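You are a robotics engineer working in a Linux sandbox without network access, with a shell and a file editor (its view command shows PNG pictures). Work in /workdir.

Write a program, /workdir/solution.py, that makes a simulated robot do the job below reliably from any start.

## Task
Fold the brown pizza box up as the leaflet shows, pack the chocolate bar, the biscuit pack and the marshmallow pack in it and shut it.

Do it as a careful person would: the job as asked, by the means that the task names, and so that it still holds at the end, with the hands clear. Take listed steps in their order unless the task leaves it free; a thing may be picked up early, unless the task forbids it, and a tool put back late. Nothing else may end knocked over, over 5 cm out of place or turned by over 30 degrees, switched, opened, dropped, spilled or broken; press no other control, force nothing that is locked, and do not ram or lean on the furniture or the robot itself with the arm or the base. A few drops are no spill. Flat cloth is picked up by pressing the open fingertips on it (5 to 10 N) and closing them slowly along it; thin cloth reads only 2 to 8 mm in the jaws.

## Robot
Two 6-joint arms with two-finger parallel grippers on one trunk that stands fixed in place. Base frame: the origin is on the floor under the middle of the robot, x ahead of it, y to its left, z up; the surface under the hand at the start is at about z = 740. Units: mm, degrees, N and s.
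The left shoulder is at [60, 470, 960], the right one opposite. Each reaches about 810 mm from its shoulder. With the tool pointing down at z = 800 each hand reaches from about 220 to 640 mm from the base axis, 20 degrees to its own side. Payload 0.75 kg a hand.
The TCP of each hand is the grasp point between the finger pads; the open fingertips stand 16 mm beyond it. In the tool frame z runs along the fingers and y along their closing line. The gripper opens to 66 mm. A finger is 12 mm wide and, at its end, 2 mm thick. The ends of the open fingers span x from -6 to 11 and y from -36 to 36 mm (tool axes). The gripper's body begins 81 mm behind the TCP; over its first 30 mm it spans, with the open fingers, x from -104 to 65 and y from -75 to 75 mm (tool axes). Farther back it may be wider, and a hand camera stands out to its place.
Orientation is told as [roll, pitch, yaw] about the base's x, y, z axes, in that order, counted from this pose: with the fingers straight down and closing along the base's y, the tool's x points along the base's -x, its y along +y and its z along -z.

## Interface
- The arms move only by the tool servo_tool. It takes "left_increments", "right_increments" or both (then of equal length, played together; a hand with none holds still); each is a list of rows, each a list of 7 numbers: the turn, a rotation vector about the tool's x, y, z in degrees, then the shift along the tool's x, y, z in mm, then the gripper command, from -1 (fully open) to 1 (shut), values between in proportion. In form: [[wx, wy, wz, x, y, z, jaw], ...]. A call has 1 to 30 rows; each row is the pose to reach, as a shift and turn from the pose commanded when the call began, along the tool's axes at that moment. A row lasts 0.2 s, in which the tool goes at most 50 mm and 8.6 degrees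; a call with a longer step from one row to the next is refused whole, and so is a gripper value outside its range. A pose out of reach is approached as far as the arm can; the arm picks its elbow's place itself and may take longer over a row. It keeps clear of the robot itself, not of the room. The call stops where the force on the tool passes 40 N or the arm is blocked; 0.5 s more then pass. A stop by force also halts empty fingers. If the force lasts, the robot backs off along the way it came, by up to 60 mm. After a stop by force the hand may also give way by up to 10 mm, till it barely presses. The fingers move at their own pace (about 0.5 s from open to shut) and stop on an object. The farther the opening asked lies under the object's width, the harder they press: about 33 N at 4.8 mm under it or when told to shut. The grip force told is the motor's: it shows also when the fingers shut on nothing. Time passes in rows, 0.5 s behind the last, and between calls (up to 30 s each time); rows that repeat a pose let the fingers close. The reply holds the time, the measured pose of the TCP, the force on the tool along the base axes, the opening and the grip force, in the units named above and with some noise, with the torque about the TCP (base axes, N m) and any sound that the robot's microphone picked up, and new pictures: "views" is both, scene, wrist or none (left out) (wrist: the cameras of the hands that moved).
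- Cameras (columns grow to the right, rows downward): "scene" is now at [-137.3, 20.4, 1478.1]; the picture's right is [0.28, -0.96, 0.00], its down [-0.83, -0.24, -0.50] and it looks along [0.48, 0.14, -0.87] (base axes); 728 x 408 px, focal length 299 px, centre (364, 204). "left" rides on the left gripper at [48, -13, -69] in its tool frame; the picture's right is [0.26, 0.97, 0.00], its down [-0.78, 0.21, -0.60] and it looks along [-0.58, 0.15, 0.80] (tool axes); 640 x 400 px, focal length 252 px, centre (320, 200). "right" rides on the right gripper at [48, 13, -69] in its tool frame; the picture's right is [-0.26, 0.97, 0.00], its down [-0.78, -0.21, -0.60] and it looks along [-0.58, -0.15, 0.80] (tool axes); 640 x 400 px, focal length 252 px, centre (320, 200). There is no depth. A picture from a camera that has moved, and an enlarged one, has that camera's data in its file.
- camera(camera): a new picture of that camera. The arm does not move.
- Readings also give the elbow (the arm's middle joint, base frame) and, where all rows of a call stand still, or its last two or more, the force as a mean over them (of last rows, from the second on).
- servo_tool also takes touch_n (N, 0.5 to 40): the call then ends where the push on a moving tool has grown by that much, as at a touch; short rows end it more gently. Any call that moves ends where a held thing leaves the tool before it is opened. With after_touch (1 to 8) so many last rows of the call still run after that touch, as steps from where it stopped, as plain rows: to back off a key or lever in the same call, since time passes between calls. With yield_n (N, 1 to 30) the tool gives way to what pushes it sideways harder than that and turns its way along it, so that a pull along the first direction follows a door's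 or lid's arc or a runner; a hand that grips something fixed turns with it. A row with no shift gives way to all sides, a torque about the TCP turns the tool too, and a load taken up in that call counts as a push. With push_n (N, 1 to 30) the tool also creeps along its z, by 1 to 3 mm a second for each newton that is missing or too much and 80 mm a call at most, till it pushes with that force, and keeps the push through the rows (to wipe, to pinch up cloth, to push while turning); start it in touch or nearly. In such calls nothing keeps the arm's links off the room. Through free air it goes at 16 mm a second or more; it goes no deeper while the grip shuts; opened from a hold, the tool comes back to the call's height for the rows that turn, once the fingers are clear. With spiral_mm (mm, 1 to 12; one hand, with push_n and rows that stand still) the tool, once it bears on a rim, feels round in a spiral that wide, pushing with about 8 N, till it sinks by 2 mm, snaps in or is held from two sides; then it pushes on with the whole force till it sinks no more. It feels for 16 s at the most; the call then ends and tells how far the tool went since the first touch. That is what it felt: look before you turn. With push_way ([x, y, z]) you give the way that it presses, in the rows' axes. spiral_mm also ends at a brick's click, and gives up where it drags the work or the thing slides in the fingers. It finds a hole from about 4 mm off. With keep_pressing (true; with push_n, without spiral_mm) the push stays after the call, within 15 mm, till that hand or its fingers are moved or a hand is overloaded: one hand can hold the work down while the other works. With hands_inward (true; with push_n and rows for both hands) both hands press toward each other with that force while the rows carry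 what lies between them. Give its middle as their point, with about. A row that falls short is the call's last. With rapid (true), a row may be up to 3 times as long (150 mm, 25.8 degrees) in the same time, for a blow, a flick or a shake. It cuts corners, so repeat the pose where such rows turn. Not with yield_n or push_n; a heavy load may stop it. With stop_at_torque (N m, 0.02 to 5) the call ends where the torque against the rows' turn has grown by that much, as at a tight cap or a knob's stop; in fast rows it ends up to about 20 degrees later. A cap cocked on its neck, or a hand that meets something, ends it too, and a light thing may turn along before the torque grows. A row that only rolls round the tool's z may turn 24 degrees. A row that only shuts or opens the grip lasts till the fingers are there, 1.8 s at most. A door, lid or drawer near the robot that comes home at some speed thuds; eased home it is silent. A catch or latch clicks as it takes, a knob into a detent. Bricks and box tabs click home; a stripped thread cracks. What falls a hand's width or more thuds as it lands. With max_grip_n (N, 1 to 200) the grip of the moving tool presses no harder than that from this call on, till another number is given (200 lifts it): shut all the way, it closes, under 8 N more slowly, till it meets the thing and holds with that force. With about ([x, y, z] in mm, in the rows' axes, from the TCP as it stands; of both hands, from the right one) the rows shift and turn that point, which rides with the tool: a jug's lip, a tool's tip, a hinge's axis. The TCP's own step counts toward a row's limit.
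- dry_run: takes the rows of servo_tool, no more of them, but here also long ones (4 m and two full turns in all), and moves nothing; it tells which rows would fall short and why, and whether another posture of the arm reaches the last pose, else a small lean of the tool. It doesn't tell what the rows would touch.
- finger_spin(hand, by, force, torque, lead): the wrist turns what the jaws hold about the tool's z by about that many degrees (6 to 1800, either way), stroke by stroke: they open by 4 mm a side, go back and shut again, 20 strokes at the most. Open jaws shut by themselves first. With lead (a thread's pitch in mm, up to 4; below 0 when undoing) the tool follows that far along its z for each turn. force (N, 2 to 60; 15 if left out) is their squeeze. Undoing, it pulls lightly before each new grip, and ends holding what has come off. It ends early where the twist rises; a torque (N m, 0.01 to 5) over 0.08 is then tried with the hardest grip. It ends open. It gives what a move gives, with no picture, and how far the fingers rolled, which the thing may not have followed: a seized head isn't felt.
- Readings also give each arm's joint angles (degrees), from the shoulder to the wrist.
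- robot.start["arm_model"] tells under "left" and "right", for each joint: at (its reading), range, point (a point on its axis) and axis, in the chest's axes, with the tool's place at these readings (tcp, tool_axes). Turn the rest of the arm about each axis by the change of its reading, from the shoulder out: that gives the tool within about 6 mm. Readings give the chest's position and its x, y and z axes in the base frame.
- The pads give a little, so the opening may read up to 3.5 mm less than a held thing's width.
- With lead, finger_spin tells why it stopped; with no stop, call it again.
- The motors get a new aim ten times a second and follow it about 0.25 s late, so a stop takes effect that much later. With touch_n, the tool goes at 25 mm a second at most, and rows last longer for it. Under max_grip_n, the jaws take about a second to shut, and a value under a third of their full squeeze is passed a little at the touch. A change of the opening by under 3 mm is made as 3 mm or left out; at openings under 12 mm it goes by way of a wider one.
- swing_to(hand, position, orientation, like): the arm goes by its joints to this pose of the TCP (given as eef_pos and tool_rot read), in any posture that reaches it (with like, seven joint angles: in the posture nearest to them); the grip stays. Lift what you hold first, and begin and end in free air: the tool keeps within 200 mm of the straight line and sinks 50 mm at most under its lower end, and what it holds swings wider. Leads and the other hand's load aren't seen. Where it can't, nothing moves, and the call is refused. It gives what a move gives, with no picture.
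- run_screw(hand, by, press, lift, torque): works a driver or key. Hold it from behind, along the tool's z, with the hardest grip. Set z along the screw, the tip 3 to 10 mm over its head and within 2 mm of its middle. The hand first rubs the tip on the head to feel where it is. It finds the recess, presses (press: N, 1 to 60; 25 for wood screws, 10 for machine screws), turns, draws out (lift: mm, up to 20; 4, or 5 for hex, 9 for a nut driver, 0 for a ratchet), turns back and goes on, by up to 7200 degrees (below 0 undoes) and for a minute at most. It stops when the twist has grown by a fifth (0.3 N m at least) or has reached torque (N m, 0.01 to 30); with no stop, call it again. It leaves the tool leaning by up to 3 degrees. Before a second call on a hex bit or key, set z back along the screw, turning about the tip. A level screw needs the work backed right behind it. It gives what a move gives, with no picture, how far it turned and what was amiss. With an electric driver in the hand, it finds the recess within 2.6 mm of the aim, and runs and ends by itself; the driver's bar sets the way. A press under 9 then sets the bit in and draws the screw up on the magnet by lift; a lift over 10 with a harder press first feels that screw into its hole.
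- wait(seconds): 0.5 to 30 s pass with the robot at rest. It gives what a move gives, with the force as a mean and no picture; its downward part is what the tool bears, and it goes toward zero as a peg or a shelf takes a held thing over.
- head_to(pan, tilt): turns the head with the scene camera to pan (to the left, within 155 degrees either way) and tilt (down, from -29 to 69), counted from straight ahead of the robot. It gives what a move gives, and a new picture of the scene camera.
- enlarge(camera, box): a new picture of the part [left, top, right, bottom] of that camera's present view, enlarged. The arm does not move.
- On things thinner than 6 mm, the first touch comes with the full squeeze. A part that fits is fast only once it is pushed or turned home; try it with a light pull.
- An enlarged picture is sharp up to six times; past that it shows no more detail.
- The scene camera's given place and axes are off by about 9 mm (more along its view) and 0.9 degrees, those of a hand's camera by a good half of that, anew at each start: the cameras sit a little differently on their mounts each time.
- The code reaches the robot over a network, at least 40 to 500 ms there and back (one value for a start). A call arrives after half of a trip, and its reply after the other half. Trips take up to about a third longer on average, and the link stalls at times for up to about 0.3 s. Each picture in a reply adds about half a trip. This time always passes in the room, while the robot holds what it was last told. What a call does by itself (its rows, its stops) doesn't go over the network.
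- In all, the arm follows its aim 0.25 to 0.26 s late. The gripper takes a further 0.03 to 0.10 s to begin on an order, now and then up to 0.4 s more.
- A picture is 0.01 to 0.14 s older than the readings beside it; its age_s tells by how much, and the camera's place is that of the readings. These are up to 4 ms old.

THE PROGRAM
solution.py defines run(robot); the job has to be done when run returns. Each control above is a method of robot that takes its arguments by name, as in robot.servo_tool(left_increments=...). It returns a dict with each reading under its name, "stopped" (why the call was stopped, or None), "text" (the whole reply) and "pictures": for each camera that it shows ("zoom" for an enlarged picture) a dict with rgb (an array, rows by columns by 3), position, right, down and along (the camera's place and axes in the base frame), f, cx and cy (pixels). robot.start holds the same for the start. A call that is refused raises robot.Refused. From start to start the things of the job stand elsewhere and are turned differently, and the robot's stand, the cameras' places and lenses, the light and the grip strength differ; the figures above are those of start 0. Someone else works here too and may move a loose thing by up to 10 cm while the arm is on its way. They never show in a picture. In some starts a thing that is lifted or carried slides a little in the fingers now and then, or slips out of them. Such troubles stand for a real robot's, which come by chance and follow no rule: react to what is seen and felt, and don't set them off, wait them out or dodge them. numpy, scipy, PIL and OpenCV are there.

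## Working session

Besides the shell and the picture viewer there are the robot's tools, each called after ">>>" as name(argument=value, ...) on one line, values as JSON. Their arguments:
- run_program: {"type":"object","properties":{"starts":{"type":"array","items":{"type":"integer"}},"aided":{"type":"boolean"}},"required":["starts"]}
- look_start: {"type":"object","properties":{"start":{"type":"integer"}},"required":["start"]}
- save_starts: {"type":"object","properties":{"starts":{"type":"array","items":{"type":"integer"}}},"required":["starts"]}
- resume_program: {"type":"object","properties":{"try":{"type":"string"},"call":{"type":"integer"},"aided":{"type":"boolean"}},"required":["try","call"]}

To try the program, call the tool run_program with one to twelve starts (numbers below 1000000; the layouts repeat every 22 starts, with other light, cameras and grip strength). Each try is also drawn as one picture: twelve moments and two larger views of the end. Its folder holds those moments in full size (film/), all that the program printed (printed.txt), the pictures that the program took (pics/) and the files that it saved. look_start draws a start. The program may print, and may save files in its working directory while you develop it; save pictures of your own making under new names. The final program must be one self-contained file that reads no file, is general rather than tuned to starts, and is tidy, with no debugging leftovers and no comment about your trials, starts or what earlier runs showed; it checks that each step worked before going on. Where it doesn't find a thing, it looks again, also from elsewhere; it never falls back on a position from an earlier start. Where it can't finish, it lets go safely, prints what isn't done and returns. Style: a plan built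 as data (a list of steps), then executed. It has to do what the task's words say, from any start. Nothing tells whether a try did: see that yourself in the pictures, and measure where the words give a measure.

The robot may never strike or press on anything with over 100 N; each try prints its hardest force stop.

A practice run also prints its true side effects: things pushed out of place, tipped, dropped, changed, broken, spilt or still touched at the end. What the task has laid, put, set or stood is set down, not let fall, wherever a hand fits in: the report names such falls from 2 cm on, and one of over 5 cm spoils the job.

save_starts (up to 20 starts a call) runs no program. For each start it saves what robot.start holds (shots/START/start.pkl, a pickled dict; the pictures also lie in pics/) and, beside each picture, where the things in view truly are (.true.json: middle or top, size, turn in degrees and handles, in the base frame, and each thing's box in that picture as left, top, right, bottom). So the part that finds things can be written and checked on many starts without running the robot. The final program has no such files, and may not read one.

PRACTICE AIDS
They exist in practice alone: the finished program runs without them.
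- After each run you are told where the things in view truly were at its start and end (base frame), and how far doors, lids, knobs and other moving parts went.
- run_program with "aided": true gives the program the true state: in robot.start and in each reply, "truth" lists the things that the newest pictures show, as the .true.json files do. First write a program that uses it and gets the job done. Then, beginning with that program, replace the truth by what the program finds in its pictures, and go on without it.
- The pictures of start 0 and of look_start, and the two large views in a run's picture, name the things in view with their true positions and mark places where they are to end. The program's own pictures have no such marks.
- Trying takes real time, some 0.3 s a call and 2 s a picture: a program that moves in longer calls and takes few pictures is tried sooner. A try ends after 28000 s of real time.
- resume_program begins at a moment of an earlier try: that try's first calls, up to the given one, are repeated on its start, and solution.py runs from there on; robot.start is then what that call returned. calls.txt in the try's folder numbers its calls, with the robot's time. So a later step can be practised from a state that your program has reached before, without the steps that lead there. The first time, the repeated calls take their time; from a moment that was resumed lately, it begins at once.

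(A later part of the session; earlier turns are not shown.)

```bash
cd /workdir && cat src/a_head.py src/b_arm.py src/c_card.py src/e_move.py
```

```text
"""Folds a pizza box from its flat blank, packs three packs in it and shuts it.

Lengths are in mm, angles in degrees, forces in N. The box frame has its origin on the table under the
middle of the box's floor, Y toward the lid, X toward the box's right side and Z up.
"""
import re

import cv2
import numpy as np
from scipy.spatial.transform import Rotation

TABLE = 740.
HANDS = ('left', 'right')
X, Y, Z = np.eye(3)


class Failed(Exception):
    """A step could not be done."""


class Stopped(Failed):
    """A move ended early."""


def unit(v):
    return np.asarray(v, float) / np.linalg.norm(v)


def turn(vector):
    """The rotation matrix of a rotation vector."""
    return cv2.Rodrigues(np.radians(np.asarray(vector, float)))[0]


def turn_of(R):
    return np.degrees(Rotation.from_matrix(R).as_rotvec())


def frame(z, y):
    """Tool axes with the fingers along z, closing as nearly along y as that allows."""
    z = unit(z)
    y = unit(y - z * (y @ z))
    return np.c_[np.cross(y, z), y, z]


def wrap(angle):
    return (angle + 180) % 360 - 180


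# ---------------------------------------------------------------------------------------------- arms

SHOULDER = {'left': np.array([60., 470, 960]), 'right': np.array([60., -470, 960])}
PLATE = 170., 880.                                      # front edge and top of the plate that bears the arms
UPPER_ARM, FOREARM, HAND = 305.9, 300., 199.8
DOWN = np.diag([-1., 1, -1])
FLANGE = np.array([[0., 0, 1], [0, 1, 0], [-1, 0, 0]])
STIFFNESS = np.array([3.2, 7., 4.6, 1.1, 1.9, .6])      # N m per degree
PLAY = np.array([.13, .71, .37, .12, .16, .15])         # how far friction keeps each joint behind its aim
TIP_X, TIP_Z = 3.7, 16.5                                # middle of a fingertip's edge in the tool frame


def joints_of(hand, p, R):
    """Joint angles of the elbow-up posture."""
    W = p - HAND * R[:, 2] - SHOULDER[hand]
    D = min(np.linalg.norm(W), UPPER_ARM + FOREARM - 1)
    rise = np.arctan2(W[2], np.hypot(*W[:2])) + np.arccos((UPPER_ARM ** 2 + D * D - FOREARM ** 2) / (2 * UPPER_ARM * D))
    bend = np.arccos((D * D - UPPER_ARM ** 2 - FOREARM ** 2) / (2 * UPPER_ARM * FOREARM))
    q = np.degrees([np.arctan2(W[1], W[0]), -rise, bend])
    Q = (turn(Z * q[0]) @ turn(Y * (q[1] + q[2]))).T @ R @ FLANGE.T
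    wrist = [np.arctan2(Q[1, 0], -Q[2, 0]), np.arccos(np.clip(Q[0, 0], -1, 1)), np.arctan2(Q[0, 1], Q[0, 2])]
    return np.r_[q, np.degrees(wrist)]


def chain(hand, q):
    """The tool's place and axes, and a point and the axis of each joint."""
    p, R, points, axes = SHOULDER[hand], np.eye(3), [], []
    for angle, axis, length in zip(q, (Z, Y, Y, X, Y, X), (0, UPPER_ARM, FOREARM, 0, 0, HAND)):
        R = R @ turn(axis * angle)
        points.append(p)
        axes.append(R @ axis)
        p = p + length * R[:, 0]
    return p, R @ FLANGE, np.array(points), np.array(axes)


def block(low, high):
    return np.array([[x, y, z] for x in (low[0], high[0]) for y in (low[1], high[1]) for z in (low[2], high[2])], float)


def gripper_blocks(lens):
    return [block((-32, -75, -115), (28, 75, -81)), block((-32, -30, -230), (32, 30, -115)),
            block((-108, -24, -150), (-30, 24, -98)), block((30, lens - 12, -100), (66, lens + 12, -62))]


BLOCKS = {'left': gripper_blocks(-13), 'right': gripper_blocks(13)}
GRIPPER = {hand: np.vstack(BLOCKS[hand]) for hand in HANDS}
SKIN = {hand: np.vstack([(part[:, None] + part).reshape(-1, 3) / 2 for part in BLOCKS[hand]]) for hand in HANDS}


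def arm_hulls(hand, q, width):
    """The arm as convex pieces, each given by its corners (base frame)."""
    p, R, points, _ = chain(hand, q)
    parts = [np.vstack([block((-2, s * width / 2, 17), (9.5, s * (width / 2 + 1), 17)),
                        block((-26, s * width / 2, -81), (35, s * (width / 2 + 28), -45))]) for s in (-1, 1)]
    link = block((-38,) * 3, (38,) * 3)
    return ([part @ R.T + p for part in parts + BLOCKS[hand]]
            + [np.vstack([link + points[k], link + points[k + 1]]) for k in (1, 2)])


def read_pose(reply, hand):
    return (np.array(reply[hand + '_eef_pos'], float),
            Rotation.from_euler('xyz', reply[hand + '_tool_rot'], degrees=True).as_matrix() @ DOWN)


# ------------------------------------------------------------------------------------------ the blank

def mirror(points, sx=1, sy=1):
    return [(x * sx, y * sy) for x, y in points]


def across(*points):
    return list(points) + mirror(points[::-1], -1)


CARD = 3.
EAR = [(94.5, 93.2), (141.1, 93.2), (141.1, 132), (131.3, 152.4), (94.5, 152.4)]
WING = [(87.3, 151.5), (103.5, 161), (118.5, 177), (127, 192), (130.5, 207), (130.5, 306.5), (87.3, 323)]
TAB = [(34, -201), (67.5, -201), (66.5, -206), (35, -206)]
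# Each panel: the panel it hangs on, a point of its crease, the way it lies from there, its flat outlines.
# The floor's angle is how far the tray is rocked up about the back wall's crease.
PANELS = {
    'floor': (None, (0, 96.7), (0, -1), [across((93, -96.6), (93, 96.7))]),
    'front': ('floor', (0, -96.6), (0, -1), [across((93.5, -96.6), (93.5, -147.7))]),
    'rim': ('front', (0, -147.7), (0, -1), [across((89.5, -147.7), (89.5, -154.2))]),
    'inner': ('rim', (0, -154.2), (0, -1), [across((89.4, -154.2), (86.8, -202.3)), TAB, mirror(TAB, -1)]),
    'back': ('floor', (0, 96.7), (0, 1), [across((92.5, 96.7), (92.5, 147.5))]),
    'lid': ('back', (0, 147.5), (0, 1), [across((87.3, 147.5), (87.3, 331))]),
    'flap': ('lid', (0, 331), (0, 1), [across((83.2, 331), (71, 372.7))])}
for _sign, _side in ((1, 'right'), (-1, 'left')):
    PANELS[_side + ' side'] = ('floor', (91.5 * _sign, 0), (_sign, 0),
                               [mirror([(91.5, -93.2), (143, -93.2), (143, 93.2), (91.5, 93.2)], _sign)])
    PANELS[_side + ' front ear'] = (_side + ' side', (0, -93.2), (0, -1), [mirror(EAR, _sign, -1)])
    PANELS[_side + ' back ear'] = (_side + ' side', (0, 93.2), (0, 1), [mirror(EAR, _sign)])
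    PANELS[_side + ' wing'] = ('lid', (87.3 * _sign, 0), (_sign, 0), [mirror(WING, _sign)])
NAMES = list(PANELS)
SWING = {name: (-60, 110) for name in NAMES if 'ear' in name} | {'lid': (-25, 95), 'back': (0, 95), 'front': (0, 95), 'rim': (0, 95)}
OUTLINES = [(i, np.array(points, float)) for i, name in enumerate(NAMES) for points in PANELS[name][3]]


def panel_frames(angles):
    """For each panel, the rotation and shift from the flat blank to the box frame (angles: one a panel)."""
    R, t = {None: np.eye(3)}, {None: np.zeros(3)}
    for (name, (parent, crease, way, _)), angle in zip(PANELS.items(), angles):
        crease, fold = np.array([*crease, CARD / 2]), turn(np.array([way[1], -way[0], 0]) * angle)
        R[name], t[name] = R[parent] @ fold, R[parent] @ (crease - fold @ crease) + t[parent]
    return np.array([R[name] for name in NAMES]), np.array([t[name] for name in NAMES])


def card_hulls(frames):
    return [np.vstack([np.c_[points, np.full(len(points), z)] for z in (0, CARD)]) @ frames[0][i].T + frames[1][i]
            for i, points in OUTLINES]


def edge_samples(step=5.):
    """Points on the edges of both faces of each panel: their panels, flat places and edge directions."""
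    rows = []
    for i, points in OUTLINES:
        for a, b in zip(points, np.roll(points, -1, 0)):
            count = max(1, int(np.linalg.norm(b - a) / step))
            rows += [[i, *(a + (k + .5) / count * (b - a)), z, *unit(b - a), 0] for k in range(count) for z in (0, CARD)]
    rows = np.array(rows)
    return rows[:, 0].astype(int), rows[:, 1:4], rows[:, 4:]


EDGE_PANEL, EDGE_POINT, EDGE_WAY = edge_samples()


def place(frames, panels, points):
    return np.einsum('nij,nj->ni', frames[0][panels], points) + frames[1][panels]


def on_panel(name, point, angles):
    """Where a point of the flat blank lies when the creases named stand at these angles."""
    return place(panel_frames([angles.get(k, 0.) for k in NAMES]), [NAMES.index(name)], np.array([point], float))[0]


def finger_samples():
    """Points on the outline of the open fingertips (tool frame), edge directions and points inside."""
    rows = []
    for s in (-1, 1):
        near, far = np.array([8.8, 33.3 * s, 17.]), np.array([-1.5, 33.3 * s, 17.])
        for start, way, spots in ((near, far - near, np.linspace(.2, .8, 6)),
                                  (far, np.array([-.14, 0, -1]), np.linspace(2, 10, 5)),
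                                  (near, np.array([.2, .46 * s, -1]), np.linspace(2, 14, 7))):
            rows += [[start + u * way, unit(way), (near + far) / 2 - 10 * Z] for u in spots]
    return np.array(rows).transpose(1, 0, 2)


FINGER_POINT, FINGER_WAY, FINGER_INSIDE = finger_samples()


# --------------------------------------------------------------------------------------------- moving

OPEN = 66.


class Goal:
    """Where a hand is to be: its true pose, its opening and the force it is to exert (base frame).

    What is left out stays as it was. A goal marked free is reached by the joints instead of on a line.
    """

    def __init__(self, p=None, R=None, width=None, push=None, free=False):
        self.p, self.R, self.width, self.push, self.free = p, R, width, push, free

    def after(self, last):
        return Goal(*[getattr(last, k) if getattr(self, k) is None else getattr(self, k)
                      for k in ('p', 'R', 'width', 'push')], self.free)


class Arms:
    """Moves the hands to true poses, allowing for joint offsets, joint friction and softness."""

    def __init__(self, robot, eye):
        self.robot, self.eye, self.reply = robot, eye, robot.start
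        self.goal, self.sent, self.q, self.way = {}, {}, {}, {}
        for hand in HANDS:
            self.take_over(hand, min(OPEN, self.width(hand)))

    def call(self, name, **arguments):
        reply = getattr(self.robot, name)(**arguments)
        DEV.called(reply)  # DEV
        if 'left_eef_pos' in reply:
            self.reply = reply
        return reply

    def width(self, hand):
        return self.reply[hand + '_grip_width']

    def force(self, hand):
        return np.array(self.reply[hand + '_contact_force'], float)

    def torque(self, hand):
        return np.array(self.reply[hand + '_wrist_torque'], float)

    def pose(self, hand):
        """Where the hand truly is."""
        return chain(hand, joints_of(hand, *read_pose(self.reply, hand)) + self.eye.offsets(hand))[:2]

    def take_over(self, hand, width):
        """Starts afresh from where the hand is read to be."""
        self.sent[hand] = read_pose(self.reply, hand)
        self.q[hand], self.way[hand] = joints_of(hand, *self.sent[hand]), np.zeros(6)
        self.goal[hand] = Goal(*self.pose(hand), width, np.zeros(3))

    def trim(self, hand):
        """In free air: takes what the hand lies off its goal into the next move."""
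        if DEV.fake: return  # DEV
        (p, R), (p_goal, R_goal) = read_pose(self.reply, hand), chain(hand, self.q[hand])[:2]
        self.sent[hand] = (self.sent[hand][0] + .8 * (p - p_goal), turn(.8 * turn_of(R @ R_goal.T)) @ self.sent[hand][1])

    def rows(self, hand, goals, speed, spin):
        rows, last = [], self.goal[hand]
        for goal in goals:
            goal = goal.after(last)
            if goal.free:
                qa, qb = joints_of(hand, last.p, last.R), joints_of(hand, goal.p, goal.R)

                def between(u):
                    return chain(hand, qa + u * (qb - qa))[:2]
            else:
                def between(u):
                    return last.p + u * (goal.p - last.p), turn(u * turn_of(goal.R @ last.R.T)) @ last.R
            poses = [between(u) for u in np.linspace(0, 1, 9)]
            count = 8 * max(max(np.linalg.norm(b[0] - a[0]) / speed, np.linalg.norm(turn_of(b[1] @ a[1].T)) / spin)
                            for a, b in zip(poses, poses[1:]))
            count = max(1, int(np.ceil(max(count, np.linalg.norm(goal.push - last.push) / 7) - 1e-3)))
            rows += [Goal(*between(u), goal.width, last.push + u * (goal.push - last.push))
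                     for u in np.arange(1, count + 1) / count]
            last = goal
        return rows

    def command(self, hand, goal):
        """The pose to ask for, so that the hand comes to its goal."""
        q = joints_of(hand, goal.p, goal.R) - self.eye.offsets(hand)
        self.way[hand] = np.clip(self.way[hand] * (not goal.push.any()) + wrap(q - self.q[hand]) / .1, -1, 1)
        self.q[hand] = q
        if DEV.fake: return goal.p, goal.R  # DEV
        p, _, points, axes = chain(hand, q)
        lead = PLAY * self.way[hand] + np.cross(axes, p - points) @ goal.push / 1000 / STIFFNESS
        lead[1] -= .23 + .0031 * (np.linalg.norm((p - SHOULDER[hand])[:2]) - 450)
        lead[4] -= .12
        return chain(hand, q + lead)[:2]

    def move(self, paths, speed=28., spin=6.5, views=None, carrying=False, **options):
        """Takes each hand named through its goals; a hand that presses on something keeps pressing."""
        paths = {hand: self.rows(hand, goals, speed, spin) for hand, goals in paths.items()}
        paths.update({hand: [goal] for hand, goal in self.goal.items() if hand not in paths and goal.push.any()})
        count = max(map(len, paths.values()))
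        for first in range(0, count, 30):
            arguments = dict(options, views=views) if views and first + 30 >= count else dict(options)
            for hand, rows in paths.items():
                (p0, R0), increments = self.sent[hand], []
                for k in range(first, min(count, first + 30)):
                    self.goal[hand] = goal = rows[min(k, len(rows) - 1)]
                    self.sent[hand] = p, R = self.command(hand, goal)
                    increments.append(np.r_[turn_of(R0.T @ R), R0.T @ (p - p0), 1 - 2 * goal.width / OPEN].tolist())
                arguments[hand + '_increments'] = increments
            reply = self.call('servo_tool', **arguments)
            if reply['stopped']:
                row = re.search(r'row (\d+)', reply['stopped'])
                done = first + (int(row[1]) if row else 0)
                rest = {hand: rows[min(done, len(rows) - 1):] for hand, rows in paths.items()}
                for hand in paths:
                    self.take_over(hand, rest[hand][0].width)
                if carrying or not row or 'held thing' not in reply['stopped']:
                    raise Stopped(f'a move was stopped: {reply["stopped"]}')
                return self.move(rest, speed, spin, views, **options)
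        return reply

    def attempt(self, paths, **options):
        """A move that may well be stopped; tells whether it ran to its end."""
        try:
            return bool(self.move(paths, **options))
        except Stopped:
            return False
```

```bash
cd /workdir && cat src/d_eye.py
```

```text
# --------------------------------------------------------------------------------------------- seeing

class View:
    """A picture with its camera's data (a hand camera's in the tool frame) and the readings of the arms."""

    def __init__(self, camera, picture, reply):
        self.camera, self.rgb = camera, np.asarray(picture['rgb'])
        self.size = np.array(self.rgb.shape[1::-1])
        self.f, self.centre = picture['f'], np.array([picture['cx'], picture['cy']]) - .5
        self.p = np.array(picture['position'], float)
        self.C = Rotation.from_matrix(np.c_[picture['right'], picture['down'], picture['along']]).as_matrix()
        self.q = {hand: joints_of(hand, *read_pose(reply, hand)) for hand in HANDS}
        self.widths = {hand: reply[hand + '_grip_width'] for hand in HANDS}
        self.open = camera in HANDS and self.widths[camera] > 65.3
        if camera in HANDS:
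            p, R = read_pose(reply, camera)
            self.p, self.C = R.T @ (self.p - p), R.T @ self.C
        self.smooth = cv2.GaussianBlur(self.rgb.astype(np.float32), (0, 0), .8) + 6
        red, self.green, blue = cv2.split(self.smooth)
        self.redness, self.blueness = np.log(red / self.green), np.log(blue / self.green)
        self.brown = 2 * red - self.green - blue
        self.tone = np.clip(np.minimum(self.redness, -.04 - self.blueness) / .08, -1, 1)    # 1 on card, -1 off it
        self.hidden = np.zeros(2 * self.size[::-1], np.uint8)

    def project(self, pose, points):
        d = (points - pose[0]) @ pose[1]
        return self.centre + self.f * d[..., :2] / np.maximum(d[..., 2:], 1)

    def normals(self, pose, points, ways):
        uv = self.project(pose, points)
        n = (self.project(pose, points + .2 * ways) - uv)[:, ::-1] * [1, -1]
        return uv, n / (np.linalg.norm(n, axis=1)[:, None] + 1e-9)

    @staticmethod
    def sample(image, uv):
        uv = np.float32(uv)
        return cv2.remap(image, uv[..., 0], uv[..., 1], cv2.INTER_LINEAR)

    def profiles(self, image, uv, n, steps):
        line = uv[:, None] + n[:, None] * steps[:, None]
        return np.mean([self.sample(image, line + o * n[:, None, ::-1] * [1, -1]) for o in (-1.5, 0, 1.5)], 0)

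    def silhouette(self, pose, hulls):
        """Convex pieces as this camera should see them, drawn at twice the picture's size."""
        mask = np.zeros(2 * self.size[::-1], np.uint8)
        for Q in hulls:
            depth = (Q - pose[0]) @ pose[1][:, 2] - 20
            a, b = np.nonzero((depth[:, None] > 0) & (depth <= 0))
            Q = np.vstack([Q[depth > 0], Q[a] + (Q[b] - Q[a]) * (depth[a] / (depth[a] - depth[b]))[:, None]])
            if len(Q) > 2:
                cv2.fillConvexPoly(mask, cv2.convexHull(np.int32(self.project(pose, Q) * 8 + 2)), 1, shift=2)
        return mask

    def card_edges(self, pose, frames, reach):
        """Matches the outline of the blank with steps from card to table: samples, normals, places found."""
        mask, points = self.silhouette(pose, card_hulls(frames)), place(frames, EDGE_PANEL, EDGE_POINT)
        uv, n = self.normals(pose, points, place(frames, EDGE_PANEL, EDGE_POINT + EDGE_WAY) - points)

        def covered(d, mask=mask):
            at = np.clip(np.round((uv + n * d) * 2 + .5), 0, 2 * self.size - 1).astype(int)
            return mask[at[:, 1], at[:, 0]] > 0
        n *= np.where(covered(3), -1, 1)[:, None]
        seen = np.nonzero(((points - pose[0]) @ pose[1][:, 2] > 30) & (uv > 6).all(1) & (uv < self.size - 7).all(1)
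                          & covered(-2) & ~(covered(1) | covered(3) | covered(5) | covered(0, self.hidden)))[0]
        uv, n, self.expected = uv[seen], n[seen], len(seen)
        if not len(seen):
            return seen, n, uv
        steps = np.arange(-reach - 4, reach + 4.1, .5)
        tone = self.profiles(self.tone, uv, n, steps)
        total, k, rows = np.cumsum(tone, 1), np.arange(8, len(steps) - 8), np.arange(len(seen))
        score = np.minimum(total[:, k - 1] - total[:, k - 8], total[:, k] - total[:, k + 7]) / 7
        score *= (tone[:, k] > 0) & (tone[:, k + 1] <= 0)
        best = np.argmax((score > .2) * (1.5 - abs(steps[k]) / reach + .3 * score), 1)
        uv = uv + n * steps[k[best], None]
        fall = -np.diff(self.profiles(self.brown, uv, n, np.arange(-4, 3.1, .5)))
        fall = np.maximum(fall - .4 * fall.max(1)[:, None], 0) + 1e-6
        uv += n * (fall @ np.arange(-3.75, 3, .5) / fall.sum(1))[:, None]
        found = (score[rows, best] > .2) & (self.sample(self.hidden, 2 * uv[None])[0] == 0)
        return seen[found], n[found], uv[found]

    def finger_normals(self, mount):
        uv, n = self.normals(mount, FINGER_POINT, FINGER_WAY)
        return uv, n * np.sign(((uv - self.project(mount, FINGER_INSIDE)) * n).sum(1))[:, None]

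    def finger_edges(self, mount, reach=4):
        uv, n = self.finger_normals(mount)
        steps = np.arange(-reach - 1, reach + 1.1, .25)
        light = self.profiles(self.green, uv, n, steps)
        rise = light[:, 8:] - light[:, :-8]
        weight = np.maximum(rise - .6 * rise.max(1)[:, None], 0)
        shift = (weight * steps[4:-4]).sum(1) / (weight.sum(1) + 1e-9)
        found = np.nonzero(rise.max(1) > 25)[0]
        return found, n[found], (uv + n * shift[:, None])[found]

    def find_fingers(self):
        """The shift of the camera on its mount at which the open fingertips are where the picture has them."""
        n = self.finger_normals((self.p, self.C))[1]
        grid = np.stack(np.meshgrid(*[np.arange(-r, r + .1) for r in (12, 11, 18)]), -1).reshape(-1, 1, 3)
        uv = self.project((self.p, self.C), FINGER_POINT - grid)
        light = np.log(self.green)
        contrast = np.clip(self.sample(light, uv + 2.5 * n) - self.sample(light, uv - 2.5 * n), -.6, .6)
        return grid[contrast.mean(1).argmax(), 0]


class Eye:
    """One running estimate, with its covariance, of all that the pictures tell.

    It holds the scene camera's error, each arm's joint offsets and camera mount, the pose of the box
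    and the angle of each crease.
    """
    ERROR = {'scene': np.arange(0, 6), 'left': np.arange(6, 18), 'right': np.arange(18, 30)}
    BOX, ANGLES = np.arange(30, 33), np.arange(33, 33 + len(NAMES))

    def __init__(self):
        arm = [1.2, .7, .7, 2, 2, 2, 4, 4, 7, .4, .4, .4]
        spread = np.array([6, 6, 12, .7, .7, .7] + 2 * arm + [.01] * (3 + len(NAMES)))
        self.x, self.P = np.zeros(len(spread)), np.diag(spread ** 2)
        self.mounted = set()

    def offsets(self, hand):
        return self.x[self.ERROR[hand][:6]]

    def box(self, x=None):
        cx, cy, yaw = (self.x if x is None else x)[self.BOX]
        return np.array([cx, cy, TABLE]), turn(Z * yaw)

    def index(self, name):
        return self.ANGLES[NAMES.index(name)]

    def angle(self, name):
        return self.x[self.index(name)]

    def doubt(self, name):
        return self.P[self.index(name), self.index(name)] ** .5

    def expect(self, name, angle, spread):
        self.forget([self.index(name)], [angle], [spread])

    def forget(self, indices, values, spreads):
        self.x[indices], self.P[indices], self.P[:, indices] = values, 0, 0
        self.P[indices, indices] = np.square(spreads)

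    def loosen(self, shift, yaw):
        """Allows for the box having moved."""
        self.P[self.BOX, self.BOX] += np.square([shift, shift, yaw])

    def mount(self, view, x):
        e = x[self.ERROR[view.camera]]
        return view.p + e[6:9], turn(e[9:]) @ view.C

    def camera(self, view, x=None):
        """Where the camera of a view truly is, in the base frame."""
        x = self.x if x is None else x
        e = x[self.ERROR[view.camera]]
        if view.camera == 'scene':
            return view.p + view.C @ e[:3], view.C @ turn(e[3:])
        (p, R), (pm, C) = chain(view.camera, view.q[view.camera] + e[:6])[:2], self.mount(view, x)
        return p + R @ pm, R @ C

    def scene(self, view, x):
        """The camera in the box frame and the panels' frames; x ends with this picture's own small error."""
        (p, C), (origin, B) = self.camera(view, x), self.box(x)
        return (B.T @ (p + x[-6:-3] - origin), B.T @ turn(x[-3:]) @ C), panel_frames(x[self.ANGLES])

    def hide_arms(self, view):
        hulls = [hull for hand in HANDS for k, hull in enumerate(arm_hulls(hand, view.q[hand] + self.offsets(hand), view.widths[hand]))
                 if hand != view.camera or k < 2]
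        view.hidden = cv2.dilate(view.silhouette(self.camera(view), hulls), np.ones((17, 17)))

    def update(self, view, reaches=(14, 8, 4, 3), slack=1.):
        """Fits the estimate to a picture; gives the panel of each edge sample that matches."""
        if view.open and view.camera not in self.mounted:
            self.forget(self.ERROR[view.camera][6:9], view.find_fingers(), [2, 2, 3])
            self.mounted.add(view.camera)
        self.hide_arms(view)
        own = slack * np.array([.3] * 3 + [.1] * 3) * (1 if view.camera in HANDS else .1)
        prior = np.r_[self.x, np.zeros(6)]
        known = np.diag(np.r_[self.x * 0, own ** -2])
        known[:-6, :-6] = np.linalg.inv(self.P)
        x, free = prior.copy(), np.r_[self.ERROR[view.camera], self.BOX, self.ANGLES, -6:0]
        for reach in reaches:
            seen, normal, goal = view.card_edges(*self.scene(view, x), reach)
            tips = view.finger_edges(self.mount(view, x)) if view.open else None

            def misses(x):
                pose, frames = self.scene(view, x)
                miss = ((view.project(pose, place(frames, EDGE_PANEL[seen], EDGE_POINT[seen])) - goal) * normal).sum(1)
                if tips:
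                    uv = view.project(self.mount(view, x), FINGER_POINT[tips[0]])
                    miss = np.r_[miss, ((uv - tips[2]) * tips[1]).sum(1)]
                return miss
            start, first = x, misses(x)
            J = np.zeros((len(first), len(x)))
            for i in free:
                J[:, i] = (misses(x + .01 * np.eye(len(x))[i]) - first) / .01
            for scale in np.geomspace(reach / 2, max(reach / 6, .7), 5):
                miss = first + J @ (x - start)
                weight = (1 + (miss / scale) ** 2) ** -2 / (6.3 * scale)
                A = known + J.T @ (J * weight[:, None])
                x = x - np.linalg.solve(A, J.T @ (weight * miss) + known @ (x - prior))
        self.x, self.P = x[:-6], np.linalg.inv(A)[:-6, :-6]
        self.share = (abs(miss[:len(seen)]) < 1.5).sum() / max(1, view.expected)
        self.last = view, x, goal, miss[:len(seen)]  # DEV
        return EDGE_PANEL[seen][abs(miss[:len(seen)]) < 1.5]

    def overlap(self, view, x):
        """How much of the box's outline, as it should be seen, is filled with card."""
        pose, frames = self.scene(view, np.r_[x, np.zeros(6)])
        return (view.tone * (view.silhouette(pose, card_hulls(frames)) > view.hidden)[::2, ::2]).sum()

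    def search(self, view, names, shift):
        """Tries the box in many places and these creases at many angles, for a start from which a fit succeeds."""
        self.hide_arms(view)
        steps = [(self.index(name), np.arange(*SWING.get(name, (-5, 125)), 5.), 0) for name in names]
        steps += [(i, np.linspace(-span, span, 13), 1) for i, span in zip(self.BOX, (shift, shift, shift / 4))]
        for _ in range(3):
            for i, values, relative in steps:
                tries = np.tile(self.x, (len(values) + 1, 1))
                tries[1:, i] = values + relative * self.x[i]
                self.x = max(tries, key=lambda x: self.overlap(view, x) - .5 * abs(x[i] - self.x[i]))

    def table_map(self, view, image, height=0., cell=4.):
        """A picture laid on the table: rows along the base's x from 100, columns along y from -600."""
        x, y = np.meshgrid(np.arange(100, 900, cell), np.arange(-600, 600, cell), indexing='ij')
        return view.sample(image, view.project(self.camera(view), np.dstack([x, y, x * 0 + TABLE + height])))

    def find_blank(self, view):
        """Seeks the flat blank all over the table; gives how well it fits, up to 1."""
        card = (view.redness > 0) & (view.redness < .33) & (view.blueness < -.1) & (view.blueness > -.55)
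        seen = self.table_map(view, np.float32(card * 1. - (view.redness < -.1)), CARD)
        best = (-np.inf,)
        for yaw in range(0, 360, 3):
            shape = np.zeros((201, 201), np.uint8)
            for _, points in OUTLINES:
                cv2.fillConvexPoly(shape, np.int32(np.round(points @ turn(Z * yaw)[:2, :2].T / 4 + 100))[:, ::-1], 1)
            kernel = np.float32(2. * shape - cv2.dilate(shape, np.ones((9, 9))))
            score = cv2.filter2D(seen, -1, kernel, borderType=cv2.BORDER_CONSTANT) / abs(kernel).sum()
            row, column = np.unravel_index(score.argmax(), score.shape)
            best = max(best, (score.max(), 100 + 4 * row, -600 + 4 * column, yaw))
        self.forget(self.BOX, best[1:], [20, 20, 4])
        return best[0]
```

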